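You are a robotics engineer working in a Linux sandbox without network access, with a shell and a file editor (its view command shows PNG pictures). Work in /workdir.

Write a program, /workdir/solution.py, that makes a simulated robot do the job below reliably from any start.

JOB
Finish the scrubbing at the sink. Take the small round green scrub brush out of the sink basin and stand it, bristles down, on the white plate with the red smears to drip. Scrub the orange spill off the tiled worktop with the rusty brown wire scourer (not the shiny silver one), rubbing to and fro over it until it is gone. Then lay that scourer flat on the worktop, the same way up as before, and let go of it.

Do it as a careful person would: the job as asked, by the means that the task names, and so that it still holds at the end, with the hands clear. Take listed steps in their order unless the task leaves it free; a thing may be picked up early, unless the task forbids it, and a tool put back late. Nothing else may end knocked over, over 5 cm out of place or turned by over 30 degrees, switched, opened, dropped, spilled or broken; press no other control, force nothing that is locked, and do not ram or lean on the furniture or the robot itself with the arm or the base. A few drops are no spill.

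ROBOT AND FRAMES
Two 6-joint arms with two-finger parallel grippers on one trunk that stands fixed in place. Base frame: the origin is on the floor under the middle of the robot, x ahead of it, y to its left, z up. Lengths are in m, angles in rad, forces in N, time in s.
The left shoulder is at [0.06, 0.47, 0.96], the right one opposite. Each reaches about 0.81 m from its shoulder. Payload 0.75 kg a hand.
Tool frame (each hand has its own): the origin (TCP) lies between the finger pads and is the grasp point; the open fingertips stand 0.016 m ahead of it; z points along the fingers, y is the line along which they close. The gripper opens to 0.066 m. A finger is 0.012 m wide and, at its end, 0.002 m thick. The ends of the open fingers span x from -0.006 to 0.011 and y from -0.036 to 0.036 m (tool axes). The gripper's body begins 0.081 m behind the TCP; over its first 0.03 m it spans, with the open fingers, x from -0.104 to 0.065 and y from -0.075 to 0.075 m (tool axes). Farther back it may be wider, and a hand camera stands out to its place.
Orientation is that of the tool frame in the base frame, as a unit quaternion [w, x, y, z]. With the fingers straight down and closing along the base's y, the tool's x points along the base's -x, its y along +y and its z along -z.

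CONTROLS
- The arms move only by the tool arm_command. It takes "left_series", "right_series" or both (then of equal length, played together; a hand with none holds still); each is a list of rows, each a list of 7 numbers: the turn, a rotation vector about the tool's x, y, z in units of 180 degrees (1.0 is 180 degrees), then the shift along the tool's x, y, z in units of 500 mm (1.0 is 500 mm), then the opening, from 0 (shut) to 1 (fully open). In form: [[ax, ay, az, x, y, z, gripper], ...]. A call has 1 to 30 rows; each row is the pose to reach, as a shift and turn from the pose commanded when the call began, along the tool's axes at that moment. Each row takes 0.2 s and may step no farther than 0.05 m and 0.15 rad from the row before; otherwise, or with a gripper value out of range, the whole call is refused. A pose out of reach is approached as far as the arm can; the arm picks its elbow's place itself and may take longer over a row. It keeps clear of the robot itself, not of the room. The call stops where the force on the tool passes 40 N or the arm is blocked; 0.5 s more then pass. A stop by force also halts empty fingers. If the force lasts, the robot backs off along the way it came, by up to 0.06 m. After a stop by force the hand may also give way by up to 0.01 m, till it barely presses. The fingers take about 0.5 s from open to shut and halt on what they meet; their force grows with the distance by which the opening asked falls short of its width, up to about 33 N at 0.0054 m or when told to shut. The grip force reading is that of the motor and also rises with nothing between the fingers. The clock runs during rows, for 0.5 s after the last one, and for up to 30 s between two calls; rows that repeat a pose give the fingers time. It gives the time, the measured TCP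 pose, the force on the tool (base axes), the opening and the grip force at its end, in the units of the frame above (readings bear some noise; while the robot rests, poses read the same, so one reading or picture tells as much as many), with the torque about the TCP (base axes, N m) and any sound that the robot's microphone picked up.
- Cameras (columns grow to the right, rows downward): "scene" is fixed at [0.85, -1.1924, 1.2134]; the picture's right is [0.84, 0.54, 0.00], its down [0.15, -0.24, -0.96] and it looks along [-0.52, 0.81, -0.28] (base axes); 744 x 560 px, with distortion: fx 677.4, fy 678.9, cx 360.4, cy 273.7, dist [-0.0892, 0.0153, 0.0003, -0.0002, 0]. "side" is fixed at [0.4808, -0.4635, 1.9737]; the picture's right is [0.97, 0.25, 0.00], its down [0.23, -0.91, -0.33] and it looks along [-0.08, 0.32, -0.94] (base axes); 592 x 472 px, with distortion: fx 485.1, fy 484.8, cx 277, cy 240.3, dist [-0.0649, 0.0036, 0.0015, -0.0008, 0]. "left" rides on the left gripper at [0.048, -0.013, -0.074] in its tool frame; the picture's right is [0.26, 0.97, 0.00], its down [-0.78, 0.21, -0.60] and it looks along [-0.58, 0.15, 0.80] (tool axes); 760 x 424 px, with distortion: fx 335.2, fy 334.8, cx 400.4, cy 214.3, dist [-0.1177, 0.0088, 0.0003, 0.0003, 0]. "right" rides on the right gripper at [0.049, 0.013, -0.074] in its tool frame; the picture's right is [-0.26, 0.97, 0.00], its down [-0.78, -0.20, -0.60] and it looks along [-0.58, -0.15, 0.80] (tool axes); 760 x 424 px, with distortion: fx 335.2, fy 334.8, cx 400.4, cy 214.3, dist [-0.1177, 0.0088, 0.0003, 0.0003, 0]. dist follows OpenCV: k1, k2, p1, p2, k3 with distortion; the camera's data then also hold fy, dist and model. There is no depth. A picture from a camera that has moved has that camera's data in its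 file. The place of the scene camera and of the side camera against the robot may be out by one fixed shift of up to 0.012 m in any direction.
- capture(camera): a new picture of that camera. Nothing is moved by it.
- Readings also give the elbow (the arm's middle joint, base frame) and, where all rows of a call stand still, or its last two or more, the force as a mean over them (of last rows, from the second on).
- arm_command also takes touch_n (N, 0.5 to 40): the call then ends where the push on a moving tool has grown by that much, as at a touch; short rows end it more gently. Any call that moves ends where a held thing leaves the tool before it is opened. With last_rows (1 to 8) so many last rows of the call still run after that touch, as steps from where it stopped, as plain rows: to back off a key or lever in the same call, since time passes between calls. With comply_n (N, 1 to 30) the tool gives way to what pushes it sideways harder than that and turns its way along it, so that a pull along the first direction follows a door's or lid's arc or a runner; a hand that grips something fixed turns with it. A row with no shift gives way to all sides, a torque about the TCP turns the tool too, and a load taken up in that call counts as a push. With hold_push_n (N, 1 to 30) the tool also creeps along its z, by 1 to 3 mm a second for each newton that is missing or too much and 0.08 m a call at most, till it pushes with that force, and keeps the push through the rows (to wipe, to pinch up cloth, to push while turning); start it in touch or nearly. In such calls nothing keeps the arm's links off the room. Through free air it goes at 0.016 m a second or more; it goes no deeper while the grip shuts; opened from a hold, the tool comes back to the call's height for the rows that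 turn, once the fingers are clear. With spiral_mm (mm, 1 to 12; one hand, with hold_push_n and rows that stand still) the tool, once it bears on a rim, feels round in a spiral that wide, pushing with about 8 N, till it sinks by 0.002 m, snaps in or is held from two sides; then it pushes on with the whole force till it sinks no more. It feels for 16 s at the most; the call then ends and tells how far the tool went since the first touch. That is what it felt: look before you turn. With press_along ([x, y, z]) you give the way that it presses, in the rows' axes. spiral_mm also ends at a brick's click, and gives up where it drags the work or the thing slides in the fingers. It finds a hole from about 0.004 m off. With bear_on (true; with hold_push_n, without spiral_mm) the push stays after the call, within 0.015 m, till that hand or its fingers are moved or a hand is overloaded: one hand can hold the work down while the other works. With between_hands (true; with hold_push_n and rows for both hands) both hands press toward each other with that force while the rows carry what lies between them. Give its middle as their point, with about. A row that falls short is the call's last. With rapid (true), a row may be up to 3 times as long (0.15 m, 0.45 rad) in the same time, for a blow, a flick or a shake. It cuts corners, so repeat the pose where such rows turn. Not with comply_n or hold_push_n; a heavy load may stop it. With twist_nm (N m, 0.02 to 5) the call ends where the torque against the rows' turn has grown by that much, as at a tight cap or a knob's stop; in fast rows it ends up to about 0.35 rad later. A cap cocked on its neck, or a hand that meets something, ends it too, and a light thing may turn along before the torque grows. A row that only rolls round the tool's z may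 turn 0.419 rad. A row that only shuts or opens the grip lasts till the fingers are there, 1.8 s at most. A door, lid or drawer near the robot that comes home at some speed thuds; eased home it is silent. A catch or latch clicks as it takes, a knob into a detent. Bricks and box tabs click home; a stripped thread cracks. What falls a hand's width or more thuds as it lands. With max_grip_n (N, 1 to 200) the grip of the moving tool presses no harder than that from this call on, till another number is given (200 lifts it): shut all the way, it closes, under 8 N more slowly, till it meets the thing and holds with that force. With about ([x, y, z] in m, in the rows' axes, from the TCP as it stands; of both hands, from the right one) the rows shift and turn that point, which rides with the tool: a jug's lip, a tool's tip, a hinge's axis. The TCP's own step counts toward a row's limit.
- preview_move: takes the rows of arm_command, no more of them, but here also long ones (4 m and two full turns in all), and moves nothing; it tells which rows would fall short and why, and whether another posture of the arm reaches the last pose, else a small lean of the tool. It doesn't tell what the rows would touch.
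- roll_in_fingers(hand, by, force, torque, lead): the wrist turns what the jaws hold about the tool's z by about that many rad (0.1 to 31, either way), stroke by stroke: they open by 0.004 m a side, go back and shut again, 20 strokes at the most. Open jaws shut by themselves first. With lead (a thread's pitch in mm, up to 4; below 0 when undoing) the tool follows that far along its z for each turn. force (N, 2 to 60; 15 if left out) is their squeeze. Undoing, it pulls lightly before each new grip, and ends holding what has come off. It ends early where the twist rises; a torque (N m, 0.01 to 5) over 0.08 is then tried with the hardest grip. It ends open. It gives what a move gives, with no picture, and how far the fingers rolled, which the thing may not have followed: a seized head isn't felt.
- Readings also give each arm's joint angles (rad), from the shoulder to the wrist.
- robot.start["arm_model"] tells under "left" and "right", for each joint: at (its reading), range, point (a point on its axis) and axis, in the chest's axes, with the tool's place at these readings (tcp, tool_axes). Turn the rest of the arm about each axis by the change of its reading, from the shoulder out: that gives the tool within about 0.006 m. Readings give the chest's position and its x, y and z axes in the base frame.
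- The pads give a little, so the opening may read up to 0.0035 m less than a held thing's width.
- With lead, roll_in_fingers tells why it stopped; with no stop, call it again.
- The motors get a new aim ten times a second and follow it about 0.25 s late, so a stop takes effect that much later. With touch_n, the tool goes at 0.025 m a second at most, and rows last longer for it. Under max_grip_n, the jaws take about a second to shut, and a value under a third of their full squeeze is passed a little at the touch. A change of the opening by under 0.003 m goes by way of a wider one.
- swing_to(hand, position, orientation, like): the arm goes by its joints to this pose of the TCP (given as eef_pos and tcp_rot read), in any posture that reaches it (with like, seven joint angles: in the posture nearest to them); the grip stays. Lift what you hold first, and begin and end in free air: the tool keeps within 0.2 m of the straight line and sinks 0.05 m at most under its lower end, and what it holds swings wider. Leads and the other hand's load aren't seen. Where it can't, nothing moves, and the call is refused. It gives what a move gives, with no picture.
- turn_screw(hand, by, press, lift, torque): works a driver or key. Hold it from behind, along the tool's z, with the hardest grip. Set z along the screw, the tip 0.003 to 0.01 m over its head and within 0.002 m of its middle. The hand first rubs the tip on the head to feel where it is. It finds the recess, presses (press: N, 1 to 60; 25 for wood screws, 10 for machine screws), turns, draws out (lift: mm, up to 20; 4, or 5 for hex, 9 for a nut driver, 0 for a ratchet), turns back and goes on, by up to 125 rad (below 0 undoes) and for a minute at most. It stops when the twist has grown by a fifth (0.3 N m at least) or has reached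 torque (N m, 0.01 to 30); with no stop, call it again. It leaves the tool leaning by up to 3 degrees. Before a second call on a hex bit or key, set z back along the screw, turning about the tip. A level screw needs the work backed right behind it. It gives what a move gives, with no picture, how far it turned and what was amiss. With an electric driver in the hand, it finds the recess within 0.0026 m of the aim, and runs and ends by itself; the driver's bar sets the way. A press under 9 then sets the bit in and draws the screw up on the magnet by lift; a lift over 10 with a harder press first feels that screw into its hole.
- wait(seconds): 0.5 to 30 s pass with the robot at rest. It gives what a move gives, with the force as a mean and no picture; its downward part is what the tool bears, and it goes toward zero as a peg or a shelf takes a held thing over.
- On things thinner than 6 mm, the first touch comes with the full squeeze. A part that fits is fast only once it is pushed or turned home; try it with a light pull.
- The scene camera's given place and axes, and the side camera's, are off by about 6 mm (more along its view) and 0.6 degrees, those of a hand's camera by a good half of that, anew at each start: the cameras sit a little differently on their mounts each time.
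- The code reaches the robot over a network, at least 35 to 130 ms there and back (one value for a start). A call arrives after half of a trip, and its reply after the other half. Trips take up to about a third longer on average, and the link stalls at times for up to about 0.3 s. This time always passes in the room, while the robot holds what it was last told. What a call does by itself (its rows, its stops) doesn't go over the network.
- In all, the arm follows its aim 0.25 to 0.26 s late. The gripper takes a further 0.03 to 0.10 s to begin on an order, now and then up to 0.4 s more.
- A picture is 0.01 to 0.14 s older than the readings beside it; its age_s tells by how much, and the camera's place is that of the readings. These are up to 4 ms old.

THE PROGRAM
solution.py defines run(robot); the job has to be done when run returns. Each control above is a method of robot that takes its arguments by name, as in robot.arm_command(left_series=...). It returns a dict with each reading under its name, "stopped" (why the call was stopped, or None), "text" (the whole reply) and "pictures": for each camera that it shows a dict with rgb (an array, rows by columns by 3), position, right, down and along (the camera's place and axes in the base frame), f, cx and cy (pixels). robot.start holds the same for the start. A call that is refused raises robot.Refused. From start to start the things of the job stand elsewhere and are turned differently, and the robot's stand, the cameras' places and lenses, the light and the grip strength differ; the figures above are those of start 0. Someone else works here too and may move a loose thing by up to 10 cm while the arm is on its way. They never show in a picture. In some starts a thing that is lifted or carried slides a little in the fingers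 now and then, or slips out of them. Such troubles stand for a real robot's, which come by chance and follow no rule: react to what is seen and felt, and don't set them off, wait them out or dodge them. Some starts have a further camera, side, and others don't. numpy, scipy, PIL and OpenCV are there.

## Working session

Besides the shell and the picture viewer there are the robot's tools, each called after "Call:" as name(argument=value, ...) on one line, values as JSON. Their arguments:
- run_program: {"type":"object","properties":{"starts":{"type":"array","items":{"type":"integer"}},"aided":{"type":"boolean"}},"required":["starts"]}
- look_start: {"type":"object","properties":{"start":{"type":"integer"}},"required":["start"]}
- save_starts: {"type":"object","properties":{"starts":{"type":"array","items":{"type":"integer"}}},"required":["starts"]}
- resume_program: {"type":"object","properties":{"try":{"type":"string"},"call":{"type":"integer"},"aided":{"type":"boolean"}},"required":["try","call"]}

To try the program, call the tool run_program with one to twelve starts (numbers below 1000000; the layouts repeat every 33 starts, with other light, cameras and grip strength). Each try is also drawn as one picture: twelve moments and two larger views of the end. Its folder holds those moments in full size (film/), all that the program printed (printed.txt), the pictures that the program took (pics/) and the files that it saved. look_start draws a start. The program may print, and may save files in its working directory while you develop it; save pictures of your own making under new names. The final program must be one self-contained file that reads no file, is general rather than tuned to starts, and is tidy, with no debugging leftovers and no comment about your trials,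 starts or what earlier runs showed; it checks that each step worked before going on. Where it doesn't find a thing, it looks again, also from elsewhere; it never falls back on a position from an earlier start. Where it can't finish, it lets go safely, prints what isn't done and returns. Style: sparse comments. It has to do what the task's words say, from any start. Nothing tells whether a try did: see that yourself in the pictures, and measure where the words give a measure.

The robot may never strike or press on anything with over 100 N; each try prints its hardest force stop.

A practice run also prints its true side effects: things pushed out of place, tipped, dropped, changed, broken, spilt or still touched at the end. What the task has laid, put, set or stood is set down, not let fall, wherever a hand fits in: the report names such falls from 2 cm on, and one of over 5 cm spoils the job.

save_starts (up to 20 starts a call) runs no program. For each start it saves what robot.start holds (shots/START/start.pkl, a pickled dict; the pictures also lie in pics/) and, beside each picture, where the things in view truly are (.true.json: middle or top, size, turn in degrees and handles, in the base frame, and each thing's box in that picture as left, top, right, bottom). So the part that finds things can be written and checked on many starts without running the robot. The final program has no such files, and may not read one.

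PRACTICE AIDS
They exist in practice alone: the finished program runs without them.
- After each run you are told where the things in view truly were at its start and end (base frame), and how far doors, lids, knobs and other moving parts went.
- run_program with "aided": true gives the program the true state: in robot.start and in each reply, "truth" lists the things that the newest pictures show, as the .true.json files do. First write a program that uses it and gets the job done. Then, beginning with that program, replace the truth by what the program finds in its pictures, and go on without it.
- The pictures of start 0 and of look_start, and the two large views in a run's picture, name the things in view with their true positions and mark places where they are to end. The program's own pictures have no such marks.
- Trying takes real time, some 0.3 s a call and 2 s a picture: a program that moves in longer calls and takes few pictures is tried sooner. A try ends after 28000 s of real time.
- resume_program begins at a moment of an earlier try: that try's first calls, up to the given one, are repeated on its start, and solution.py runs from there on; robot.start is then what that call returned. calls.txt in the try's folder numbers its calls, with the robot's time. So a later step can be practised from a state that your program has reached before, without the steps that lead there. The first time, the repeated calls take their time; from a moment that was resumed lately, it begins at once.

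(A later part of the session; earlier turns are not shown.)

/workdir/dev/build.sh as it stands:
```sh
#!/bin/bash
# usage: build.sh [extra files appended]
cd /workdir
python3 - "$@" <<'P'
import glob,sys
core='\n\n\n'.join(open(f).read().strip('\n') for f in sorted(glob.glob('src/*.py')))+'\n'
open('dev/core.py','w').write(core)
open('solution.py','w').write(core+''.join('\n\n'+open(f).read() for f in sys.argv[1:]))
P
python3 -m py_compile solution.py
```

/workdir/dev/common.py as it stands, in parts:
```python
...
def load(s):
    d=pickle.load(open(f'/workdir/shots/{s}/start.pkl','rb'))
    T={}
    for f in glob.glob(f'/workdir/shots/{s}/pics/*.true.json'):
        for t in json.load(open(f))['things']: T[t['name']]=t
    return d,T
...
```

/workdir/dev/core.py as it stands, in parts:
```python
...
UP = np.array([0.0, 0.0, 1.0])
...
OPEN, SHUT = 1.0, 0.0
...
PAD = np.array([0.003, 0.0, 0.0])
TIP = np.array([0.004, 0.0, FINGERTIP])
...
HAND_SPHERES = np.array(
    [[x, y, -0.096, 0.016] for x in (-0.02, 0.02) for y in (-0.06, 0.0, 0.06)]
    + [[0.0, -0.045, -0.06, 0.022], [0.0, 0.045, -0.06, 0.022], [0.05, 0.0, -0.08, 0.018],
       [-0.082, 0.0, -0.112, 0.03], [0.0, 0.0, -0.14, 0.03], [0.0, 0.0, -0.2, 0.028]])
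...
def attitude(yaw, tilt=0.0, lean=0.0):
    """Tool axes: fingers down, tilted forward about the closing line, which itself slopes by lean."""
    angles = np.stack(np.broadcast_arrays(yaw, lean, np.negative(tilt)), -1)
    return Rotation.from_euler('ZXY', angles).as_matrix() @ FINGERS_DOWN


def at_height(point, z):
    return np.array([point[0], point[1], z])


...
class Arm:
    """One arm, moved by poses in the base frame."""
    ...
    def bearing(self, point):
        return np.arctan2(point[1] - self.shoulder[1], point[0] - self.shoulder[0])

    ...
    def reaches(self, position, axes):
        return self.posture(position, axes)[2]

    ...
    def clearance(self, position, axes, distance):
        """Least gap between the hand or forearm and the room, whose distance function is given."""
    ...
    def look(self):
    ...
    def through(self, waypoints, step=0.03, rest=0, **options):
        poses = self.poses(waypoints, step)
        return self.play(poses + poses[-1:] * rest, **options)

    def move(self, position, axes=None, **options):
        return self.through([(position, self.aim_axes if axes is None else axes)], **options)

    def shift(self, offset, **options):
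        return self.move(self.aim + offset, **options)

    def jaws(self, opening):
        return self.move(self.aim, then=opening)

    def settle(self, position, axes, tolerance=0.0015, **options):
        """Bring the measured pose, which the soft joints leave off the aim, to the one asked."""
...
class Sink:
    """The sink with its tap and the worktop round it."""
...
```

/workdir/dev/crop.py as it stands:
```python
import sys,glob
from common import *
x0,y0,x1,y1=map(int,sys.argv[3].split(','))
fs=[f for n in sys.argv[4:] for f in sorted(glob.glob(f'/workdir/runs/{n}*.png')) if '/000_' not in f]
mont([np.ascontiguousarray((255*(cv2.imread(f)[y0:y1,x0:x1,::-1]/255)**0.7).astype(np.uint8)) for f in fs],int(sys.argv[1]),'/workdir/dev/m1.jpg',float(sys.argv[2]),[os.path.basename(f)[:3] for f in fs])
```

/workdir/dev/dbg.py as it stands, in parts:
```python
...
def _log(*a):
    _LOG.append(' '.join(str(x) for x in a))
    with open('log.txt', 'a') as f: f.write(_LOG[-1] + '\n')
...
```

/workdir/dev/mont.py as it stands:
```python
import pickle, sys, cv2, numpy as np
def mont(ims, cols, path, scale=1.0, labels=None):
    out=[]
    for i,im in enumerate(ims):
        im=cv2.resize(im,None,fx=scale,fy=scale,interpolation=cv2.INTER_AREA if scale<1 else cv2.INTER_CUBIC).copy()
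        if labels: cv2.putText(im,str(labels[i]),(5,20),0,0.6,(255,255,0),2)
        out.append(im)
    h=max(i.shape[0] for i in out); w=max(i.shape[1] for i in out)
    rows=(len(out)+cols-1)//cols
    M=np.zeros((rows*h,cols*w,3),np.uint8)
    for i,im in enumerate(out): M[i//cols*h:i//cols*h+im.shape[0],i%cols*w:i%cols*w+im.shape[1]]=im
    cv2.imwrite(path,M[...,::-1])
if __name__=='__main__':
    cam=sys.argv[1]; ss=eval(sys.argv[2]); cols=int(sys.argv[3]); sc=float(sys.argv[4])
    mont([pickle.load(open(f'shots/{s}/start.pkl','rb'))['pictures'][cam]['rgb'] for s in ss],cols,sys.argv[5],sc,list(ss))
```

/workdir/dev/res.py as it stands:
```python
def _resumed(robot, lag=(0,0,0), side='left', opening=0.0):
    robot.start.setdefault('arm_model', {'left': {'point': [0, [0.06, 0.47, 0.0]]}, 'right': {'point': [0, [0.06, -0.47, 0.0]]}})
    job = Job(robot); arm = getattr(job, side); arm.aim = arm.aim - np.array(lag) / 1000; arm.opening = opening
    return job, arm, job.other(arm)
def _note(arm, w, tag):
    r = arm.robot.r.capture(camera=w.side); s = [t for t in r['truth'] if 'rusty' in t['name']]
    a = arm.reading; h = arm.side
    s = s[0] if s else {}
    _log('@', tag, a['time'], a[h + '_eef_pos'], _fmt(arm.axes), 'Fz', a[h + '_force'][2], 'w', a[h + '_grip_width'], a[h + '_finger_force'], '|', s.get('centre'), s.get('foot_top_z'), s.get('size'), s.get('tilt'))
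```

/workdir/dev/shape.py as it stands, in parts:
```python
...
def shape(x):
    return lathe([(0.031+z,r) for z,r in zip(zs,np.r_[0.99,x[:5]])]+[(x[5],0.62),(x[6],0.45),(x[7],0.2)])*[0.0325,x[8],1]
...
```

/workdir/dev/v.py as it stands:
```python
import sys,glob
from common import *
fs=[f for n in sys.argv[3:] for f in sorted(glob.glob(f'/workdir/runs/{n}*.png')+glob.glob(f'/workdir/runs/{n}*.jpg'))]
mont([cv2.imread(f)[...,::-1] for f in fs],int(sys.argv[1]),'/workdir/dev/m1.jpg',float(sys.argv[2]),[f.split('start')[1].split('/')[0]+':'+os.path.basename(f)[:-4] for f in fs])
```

```bash
cd /workdir && cat > dev/t2h.py <<'P'
import pickle, numpy as np
from core import *
class R: start=pickle.load(open('/workdir/shots/9/start.pkl','rb'))
print(np.round(R.start['arm_model']['left']['range'],2).tolist())
L,Rr=Arm(R,'left'),Arm(R,'right')
def gap(p,a,q,b):
    A=p+HAND_SPHERES[:,:3]@a.T; B=q+HAND_SPHERES[:,:3]@b.T
    return (np.linalg.norm(A[:,None]-B,axis=-1)-HAND_SPHERES[:,3][:,None]-HAND_SPHERES[:,3]).min()
for P in ((0.55,-0.08),(0.55,0.12),(0.55,0.22),(0.6,0.17)):
    P=np.array(P); sink=Sink(P+[-0.16,-0.145]); rest=P+[-0.19,0.03]
    for H,K in ((L,Rr),(Rr,L)):
        for al,be in ((0.3,0.9),(0.3,1.0),(0.45,0.95)):
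            y=K.bearing(rest); a=attitude(y,-al); b=attitude(y,be)
            p=at_height(rest,0.925); q=at_height(rest,0.934)-b@TIP
            print(P,H.side,al,be,H.reaches(p,a),H.reaches(p-0.06*a[:,2],a),K.reaches(q,b),'gap %.3f'%gap(p,a,q,b),'room %.3f'%K.clearance(q,b,lambda x:x[...,2]-0.903))
P
cd dev && python3 t2h.py
```

```text
[[-3.05, 3.05], [-1.82, 1.22], [0.0, 0.0], [0.03, 3.11], [-3.05, 3.05], [-1.83, 2.2], [-3.05, 3.05]]
[ 0.55 -0.08] left 0.3 0.9 False False False gap 0.015 room 0.037
[ 0.55 -0.08] left 0.3 1.0 False False False gap 0.022 room 0.026
[ 0.55 -0.08] left 0.45 0.95 True False False gap 0.026 room 0.031
[ 0.55 -0.08] right 0.3 0.9 True True False gap 0.015 room 0.037
[ 0.55 -0.08] right 0.3 1.0 True True False gap 0.022 room 0.026
[ 0.55 -0.08] right 0.45 0.95 True True False gap 0.026 room 0.031
[0.55 0.12] left 0.3 0.9 True True True gap 0.015 room 0.037
[0.55 0.12] left 0.3 1.0 True True True gap 0.022 room 0.026
[0.55 0.12] left 0.45 0.95 True True True gap 0.026 room 0.031
[0.55 0.12] right 0.3 0.9 False False False gap 0.015 room 0.037
[0.55 0.12] right 0.3 1.0 False False False gap 0.022 room 0.026
[0.55 0.12] right 0.45 0.95 False False False gap 0.026 room 0.031
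[0.55 0.22] left 0.3 0.9 True True False gap 0.015 room 0.037
[0.55 0.22] left 0.3 1.0 True True False gap 0.022 room 0.026
[0.55 0.22] left 0.45 0.95 True True False gap 0.026 room 0.031
[0.55 0.22] right 0.3 0.9 False False False gap 0.015 room 0.037
[0.55 0.22] right 0.3 1.0 False False False gap 0.022 room 0.026
[0.55 0.22] right 0.45 0.95 False False False gap 0.026 room 0.031
[0.6  0.17] left 0.3 0.9 True True False gap 0.015 room 0.037
[0.6  0.17] left 0.3 1.0 True True True gap 0.022 room 0.026
[0.6  0.17] left 0.45 0.95 True True False gap 0.026 room 0.031
[0.6  0.17] right 0.3 0.9 False False False gap 0.015 room 0.037
[0.6  0.17] right 0.3 1.0 False False False gap 0.022 room 0.026
[0.6  0.17] right 0.45 0.95 False False False gap 0.026 room 0.031
```

```bash
cd /workdir && ls runs/018_start9/film; python3 - <<'P'
import cv2
a=cv2.imread('/workdir/runs/018_start9/pics/070_right.png')[150:424,330:620][::-1,::-1]
b=cv2.imread('/workdir/shots/9/pics/000_scene.png')
a=cv2.resize((255*(a/255)**0.6).astype('uint8'),None,fx=2.04,fy=2.044)
import numpy as np
h=min(a.shape[0],b.shape[0])
cv2.imwrite('/workdir/dev/m1.jpg',np.hstack([a[:h],(255*(b[:h,:500]/255)**0.7).astype('uint8')]))
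P
```

```text
00_37s.png
01_42s.png
02_42s.png
03_49s.png
04_49s.png
05_54s.png
06_54s.png
07_61s.png
08_61s.png
09_69s.png
10_69s.png
11_69s.png
```

View /workdir/dev/m1.jpg

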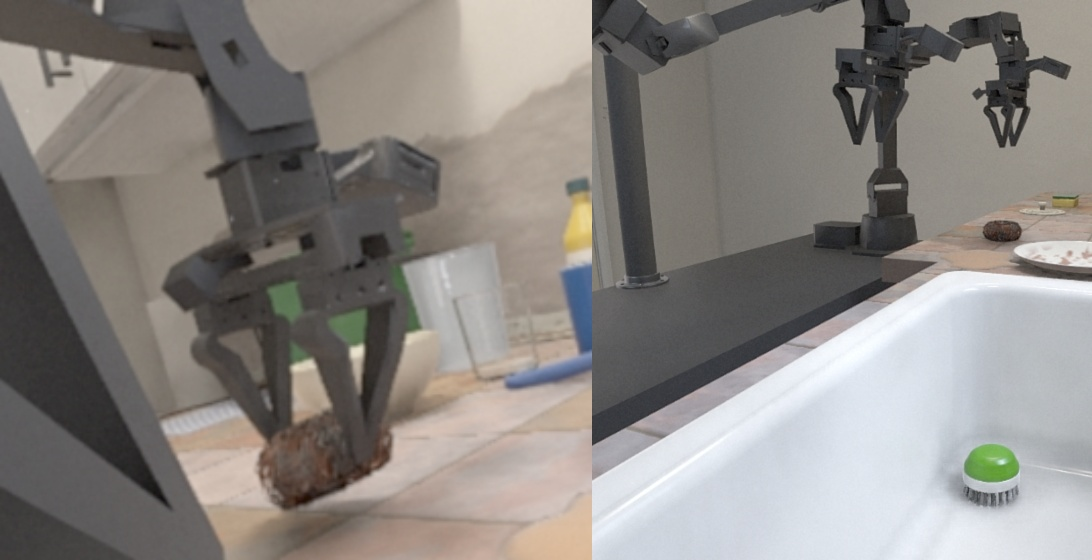

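```bash
cd /workdir && cat > dev/e5.py <<'P'
def _run(robot):
    job, arm, w = _resumed(robot, (0.6, -4.6, -4.7))
    P=np.array([0.55,0.12]); job.sink=Sink(P+[-0.16,-0.145]); rest=P+[-0.19,0.05]
    def note(tag):
        r = robot.r.capture(camera='scene'); s = [t for t in r['truth'] if 'rusty' in t['name']]
        _log('@', tag, s and s[0]['centre'])
    y=w.bearing(rest); b=attitude(y,0.97); pin=at_height(rest,0.934)-b@TIP
    w.move(pin-0.11*b[:,2],b,then=0.3)
    arm.through([(arm.aim+0.04*UP,arm.aim_axes),(at_height(rest,0.965),attitude(y))]); note('carried')
    arm.move(at_height(rest,0.916),step=0.015); note('down')
    arm.jaws(OPEN); note('open')
    a=attitude(y,-0.4); arm.move(at_height(rest,0.92),a); note('tilted')
    w.move(pin+0.015*UP,b,step=0.02); w.look(); note('near')
    w.settle(pin,b,0.002); w.look(); note('pinned')
    arm.shift(-0.06*a[:,2],step=0.012); note('out'); arm.look(); w.look()
    w.shift(0.04*UP,step=0.012); note('free'); arm.look()
P
dev/build.sh dev/dbg.py dev/res.py dev/e5.py
```

```text
(no output)
```

Call:
resume_program(try="015_start9", call=28, aided=true)

```text
start 9: the program ran to its end; ended at 57 s after 24 calls; force stops 0; side effects: none; picture: runs/020_start9/film.png
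truly, at the start (base frame, m): palm scrub brush middle [0.501, -0.174, 0.723], turned 27.0 degrees; side plate middle [0.55, 0.12, 0.913], turned -90.0 degrees; worn rusty scourer middle [0.382, 0.295, 0.92], turned 27.0 degrees; cereal bowl middle [0.6, 0.5, 0.937], turned -90.0 degrees; dish brush middle [0.685, 0.275, 0.923], turned -86.0 degrees; top drawer middle [0.552, 0.32, 0.767], slid to 0.0 (shut 0.0, open 0.64); mug middle [0.785, 0.33, 0.95], turned -120.0 degrees; tumbler middle [0.76, 0.46, 0.949], turned -90.0 degrees; steel scourer middle [0.78, 0.17, 0.92], turned -90.0 degrees
truly, at the end (base frame, m): palm scrub brush middle [0.501, -0.174, 0.723], turned 27.0 degrees; side plate middle [0.55, 0.12, 0.913], turned -90.0 degrees; worn rusty scourer middle [0.352, 0.165, 0.92]; top drawer middle [0.552, 0.32, 0.767], slid to 0.0 (shut 0.0, open 0.64); dish brush middle [0.685, 0.275, 0.923], turned -86.0 degrees; cereal bowl middle [0.6, 0.5, 0.937], turned -90.0 degrees; steel scourer middle [0.78, 0.17, 0.92], turned -90.0 degrees
truly, parts that move: top drawer slides from 0 (shut) to 640 (open) mm: 0 at the start, 0 to 0 on the way, 0 at the end; second drawer slides from 0 (shut) to 640 (open) mm: 0 at the start, 0 to 0 on the way, 0 at the end
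real 110 s; failures: []
```

```bash
cd /workdir && grep -v pic runs/020_start9/log.txt | cut -c1-160; ls runs/020_start9/pics/*.png | xargs -n1 basename | tr '\n' ' '; python3 dev/crop.py 5 1.2 250,0,500,280 '020_start9/pics/*scene'
```

```text
#1 r n4 t41.9 [0.3173, 0.0784, 0.9917] <y65 t54 l0> lag [0.4, 0.5, -16.8] F [7.0, 15.7, -1.2] w 0.02 0.0 {'then': 0.3} 
#2 l n13 t45.0 [0.3581, 0.1722, 0.9652] <y65 t0 l-1> lag [-1.9, 2.2, 0.2] F [-11.0, 10.7, -4.5] w 0.0175 24.6  
@ carried [0.355, 0.162, 0.964]
#3 l n4 t46.4 [0.361, 0.1686, 0.9238] <y65 t-0 l-1> lag [1.0, -1.4, 7.8] F [1.1, -1.4, 10.5] w 0.0178 25.4  
@ down [0.358, 0.158, 0.924]
#4 l n1 t47.5 [0.3607, 0.1689, 0.9214] <y65 t-0 l-1> lag [0.7, -1.1, 5.4] F [3.2, -2.4, 8.6] w 0.0659 0.7 {'then': 1.0} 
@ open [0.358, 0.159, 0.921]
#5 l n4 t48.9 [0.3654, 0.1705, 0.925] <y65 t-22 l-2> lag [5.4, 0.5, 5.0] F [14.0, -5.2, 10.5] w 0.0659 0.2  
@ tilted [0.36, 0.163, 0.922]
#6 r n6 t50.7 [0.3579, 0.158, 0.9613] <y65 t55 l0> lag [2.5, -2.1, -0.0] F [-9.1, -19.8, -1.0] w 0.02 0.0  
@ near [0.36, 0.163, 0.922]
#8 r n2 t51.8 [0.3567, 0.1613, 0.9514] <y65 t56 l0> lag [3.9, -0.9, 5.0] F [0.2, 2.7, 6.2] w 0.02 0.1  
#9 r n1 t52.6 [0.3559, 0.1611, 0.949] <y65 t56 l-0> lag [4.4, 0.1, 7.7] F [2.7, 1.0, 4.8] w 0.02 0.0  
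#10 r n1 t53.3 [0.3555, 0.1602, 0.946] <y65 t56 l-0> lag [4.6, 0.2, 7.3] F [2.9, 4.1, 7.2] w 0.02 0.0  
@ pinned [0.36, 0.163, 0.92]
#12 l n5 t55.0 [0.366, 0.1899, 0.961] <y65 t-22 l1> lag [-3.9, -1.3, -14.3] F [0.6, -0.5, -8.3] w 0.0659 0.1  
@ out [0.355, 0.17, 0.921]
#15 r n4 t56.6 [0.3505, 0.1604, 0.9502] <y65 t53 l-0> lag [-0.4, 0.4, -28.5] F [0.7, -1.0, -8.4] w 0.02 0.1  
@ free [0.352, 0.165, 0.92]
040_scene.png 042_scene.png 044_scene.png 046_scene.png 048_right.png 049_scene.png 053_right.png 054_scene.png 056_scene.png 057_left.png 058_right.png 060_scene.png 061_left.png 
```

View /workdir/dev/m1.jpg

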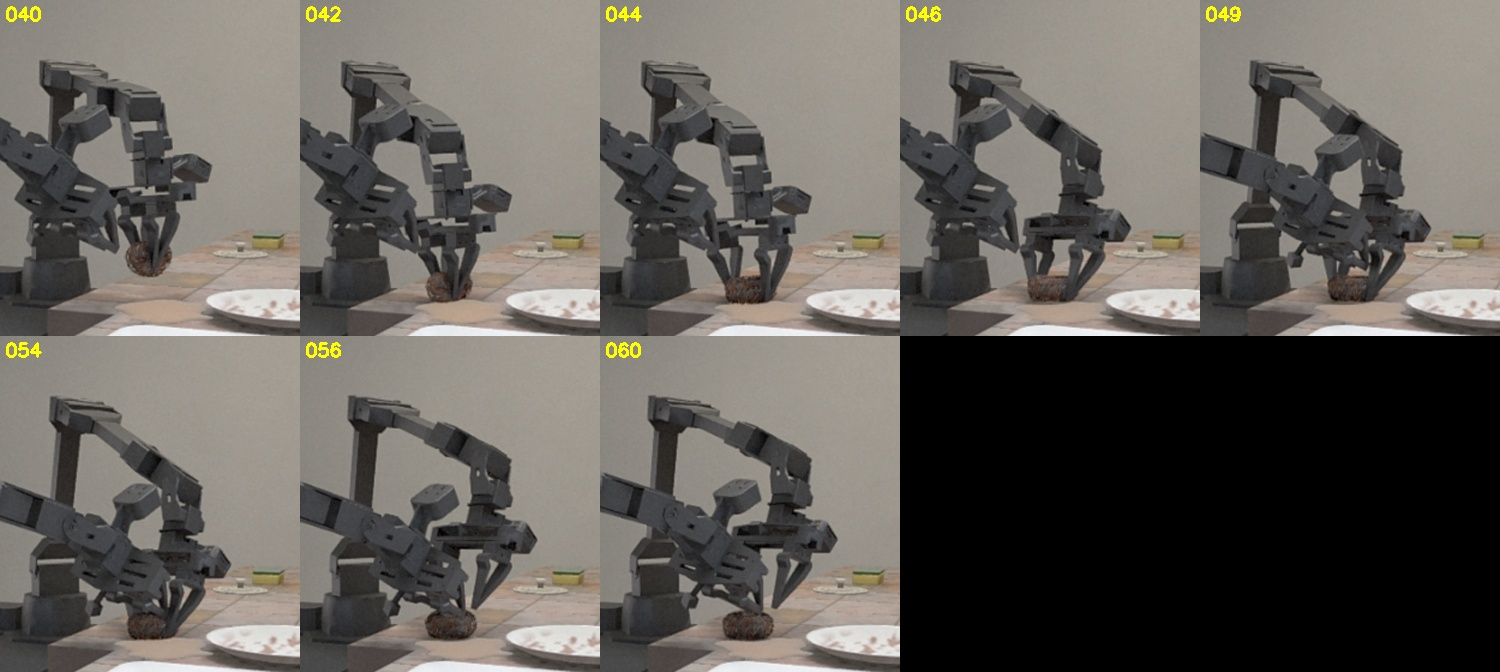

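```bash
cd /workdir && python3 dev/v.py 2 0.8 020_start9/pics/048_right 020_start9/pics/053_right 020_start9/pics/057_left 020_start9/pics/061_left
```

```text
(no output)
```

View /workdir/dev/m1.jpg

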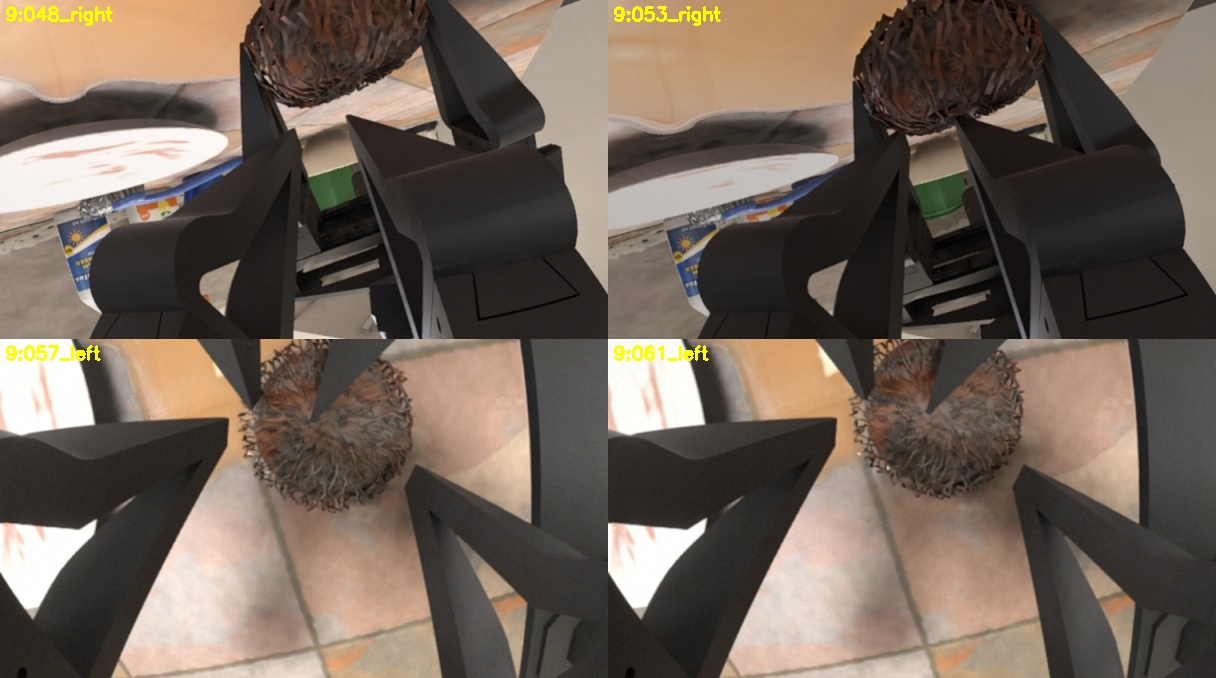

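```bash
cd /workdir && cat > dev/t2h.py <<'P'
import pickle, numpy as np
from core import *
class R: start=pickle.load(open('/workdir/shots/9/start.pkl','rb'))
L,Rr=Arm(R,'left'),Arm(R,'right')
def gap(p,a,q,b):
    A=p+HAND_SPHERES[:,:3]@a.T; B=q+HAND_SPHERES[:,:3]@b.T
    return (np.linalg.norm(A[:,None]-B,axis=-1)-HAND_SPHERES[:,3][:,None]-HAND_SPHERES[:,3]).min()
for al,be in ((0.4,0.97),(0.5,0.97),(0.6,0.97),(0.6,0.85),(0.7,0.8)):
    a=attitude(0,-al); b=attitude(0,be); q=np.array([0.003,0,0.932])-b@TIP; p=np.array([0,0,0.921])-a@PAD
    print(al,be,[round(gap(p+UP*h+[d,0,0],a,q,b),3) for h,d in ((0,0),(0.015,0),(0.03,0),(0.03,0.007),(0.045,0.015))])
for P in ((0.55,-0.08),(0.55,0.12),(0.55,0.17),(0.55,0.22),(0.6,0.17)):
  for rel in ((-0.17,0.0),(-0.195,0.08)):
    P=np.array(P); rest=P+rel
    for H,K in ((L,Rr),(Rr,L)):
        s=''
        for sw in np.arange(-0.8,0.81,0.1):
            y=K.bearing(rest)+sw; a=attitude(y,-0.5); b=attitude(y,0.97)
            p=at_height(rest,0.925); q=at_height(rest,0.934)-b@TIP
            s+=str(int(H.reaches(p,a)&H.reaches(p+0.04*UP,a))+2*int(K.reaches(q,b))+4*int(H.reaches(p,attitude(y))))
        print(P,rel,H.side,s)
P
cd dev && python3 t2h.py; cat tsp.py helpers.py common.py | head -80
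```

```text
0.4 0.97 [np.float64(0.027), np.float64(0.015), np.float64(0.005), np.float64(0.011), np.float64(0.011)]
0.5 0.97 [np.float64(0.032), np.float64(0.021), np.float64(0.012), np.float64(0.018), np.float64(0.02)]
0.6 0.97 [np.float64(0.038), np.float64(0.028), np.float64(0.02), np.float64(0.026), np.float64(0.029)]
0.6 0.85 [np.float64(0.032), np.float64(0.02), np.float64(0.009), np.float64(0.014), np.float64(0.014)]
0.7 0.8 [np.float64(0.035), np.float64(0.023), np.float64(0.012), np.float64(0.017), np.float64(0.017)]
[ 0.55 -0.08] (-0.17, 0.0) left 22222200000222332
[ 0.55 -0.08] (-0.17, 0.0) right 33377775557777777
[ 0.55 -0.08] (-0.195, 0.08) left 66667775557773322
[ 0.55 -0.08] (-0.195, 0.08) right 22337775557776666
[0.55 0.12] (-0.17, 0.0) left 77777777777777333
[0.55 0.12] (-0.17, 0.0) right 22222000000022222
[0.55 0.12] (-0.195, 0.08) left 55557777777775511
[0.55 0.12] (-0.195, 0.08) right 22222000000022222
[0.55 0.17] (-0.17, 0.0) left 55777777777777711
[0.55 0.17] (-0.17, 0.0) right 22222000000022222
[0.55 0.17] (-0.195, 0.08) left 55555555555555511
[0.55 0.17] (-0.195, 0.08) right 22222000000022222
[0.55 0.22] (-0.17, 0.0) left 55555555555555511
[0.55 0.22] (-0.17, 0.0) right 22222000000022222
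[0.55 0.22] (-0.195, 0.08) left 55555555555555551
[0.55 0.22] (-0.195, 0.08) right 22222000000022222
[0.6  0.17] (-0.17, 0.0) left 55557777777775551
[0.6  0.17] (-0.17, 0.0) right 22222000000022222
[0.6  0.17] (-0.195, 0.08) left 55555555555555555
[0.6  0.17] (-0.195, 0.08) right 22222000000022222
from helpers import *
ims=[]
L=[(s,f'shots/{s}/pics/000_left.png') for s in STARTS]+[(32,'runs/007_start32/pics/004_right.png'),(15,'runs/007_start15/pics/005_right.png'),(9,'runs/009_start9/pics/005_right.png')]
for s,f in L[::-1]:
    d,T=load(s); P=np.array(T['side plate']['centre'][:2]); v=handview(f)
    pts=grid(P+[-0.165,0],0.15,0.002,WORKTOP_Z); Y,seen=yellow_map(v,pts)
    if seen[apart(pts,P+[-0.165,0])<0.07].mean()<0.9: continue
    rgb=v.sample(v.rgb,pts).astype(np.uint8)
    hm=cv2.applyColorMap(np.clip(Y/0.8*255,0,255).astype(np.uint8),cv2.COLORMAP_JET)[...,::-1]
    ims.append(np.ascontiguousarray(np.hstack([rgb[::-1,::-1],hm[::-1,::-1]])))
mont(ims[:20],4,'dev/m1.jpg',1.3)
for f in ['runs/003_start9/pics/003_left.png','runs/003_start9/pics/007_left.png','runs/004_start9/pics/004_left.png','runs/009_start9/pics/005_right.png']+glob.glob('runs/007*/pics/002_left.png'):
    s=int(f.split('start')[1].split('/')[0]); d,T=load(s); sc=np.array(T['worn rusty scourer']['centre']); v=handview(f)
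    x=find_scourer(v,sc,0.3); print(f,None if x is None else ((x-sc)*1000).round(1),round(np.linalg.norm(v.position-sc),2))
from common import *
from core import *
CAM={'left':(np.array([0.0485,-0.0127,-0.0741]),np.array([[0.257,0.966,0],[-0.775,0.206,-0.597],[-0.577,0.154,0.802]])),
     'right':(np.array([0.0485,0.0127,-0.0741]),np.array([[-0.257,0.966,0],[-0.775,-0.206,-0.597],[-0.577,-0.154,0.802]]))}
def handview(f,shift=None,width=0.066):
    side='left' if 'left' in os.path.basename(f) else 'right'
    v=View(loadpic(f)); c,A=CAM[side]
    R=Rotation.from_matrix(v.axes.T@A).as_matrix(); p=v.position-R@c
    if shift is None: shift=camera_shift(v,p,R)
    if shift is None: shift=np.zeros(3)
    v.position=v.position+R@shift; v.hidden|=finger_mask(v,p,R,width); v.tool=(p,R); v.shift=shift; v.pivot=p; v.slack=0.035
    return v
STARTS=sorted(int(x) for x in os.listdir('/workdir/shots'))
import pickle, json, glob, sys, os, cv2
import numpy as np
sys.path.insert(0,'/workdir/dev')
from mont import mont
def load(s):
    d=pickle.load(open(f'/workdir/shots/{s}/start.pkl','rb'))
    T={}
    for f in glob.glob(f'/workdir/shots/{s}/pics/*.true.json'):
        for t in json.load(open(f))['things']: T[t['name']]=t
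    return d,T
def loadpic(path):
    p=json.load(open(path[:-4]+'.json'))
    for k in ('position','right','down','along','dist'): p[k]=np.array(p[k],float)
    p['rgb']=cv2.imread(path)[...,::-1].copy()
    return p
def project(p,X):
    X=np.asarray(X,float); R=np.array([p['right'],p['down'],p['along']])
    c=(X-p['position'])@R.T
    z=np.maximum(c[...,2],1e-6)
    x=c[...,0]/z;y=c[...,1]/z
    k1,k2,p1,p2,k3=p['dist']; r2=x*x+y*y
    g=1+k1*r2+k2*r2**2+k3*r2**3
    u=p['f']*(x*g+2*p1*x*y+p2*(r2+2*x*x))+p['cx']; v=p['fy']*(y*g+p1*(r2+2*y*y)+2*p2*x*y)+p['cy']
    bad=(c[...,2]<1e-3)|(r2>4)
    return np.stack([np.where(bad,-1e4,u),np.where(bad,-1e4,v)],-1)
def rays(p,uv):
    uv=np.asarray(uv,float).reshape(-1,1,2)
    K=np.array([[p['f'],0,p['cx']],[0,p['fy'],p['cy']],[0,0,1]])
    n=cv2.undistortPointsIter(uv,K,np.array(p['dist'],float),None,None,(3,50,1e-9)).reshape(-1,2)
    R=np.array([p['right'],p['down'],p['along']])
    d=np.c_[n,np.ones(len(n))]@R
    return d/np.linalg.norm(d,axis=1,keepdims=True)
def onplane(p,uv,z):
    d=rays(p,uv); t=(z-p['position'][2])/d[:,2]
    return p['position']+d*t[:,None]
def ortho(p,x0,x1,y0,y1,z,res):
    xs=x1-res*np.arange(round((x1-x0)/res)); ys=y1-res*np.arange(round((y1-y0)/res))
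    G=np.stack(np.meshgrid(xs,ys,indexing='ij')+(np.full((len(xs),len(ys)),z),),-1)
    uv=project(p,G).astype(np.float32)
    return cv2.remap(p['rgb'],uv[...,0],uv[...,1],cv2.INTER_CUBIC)
def triang(ps,uvs):
    A=np.zeros((3,3));b=np.zeros(3)
    for p,uv in zip(ps,uvs):
        d=rays(p,uv)[0]; M=np.eye(3)-np.outer(d,d); A+=M;b+=M@p['position']
    return np.linalg.solve(A,b)
```

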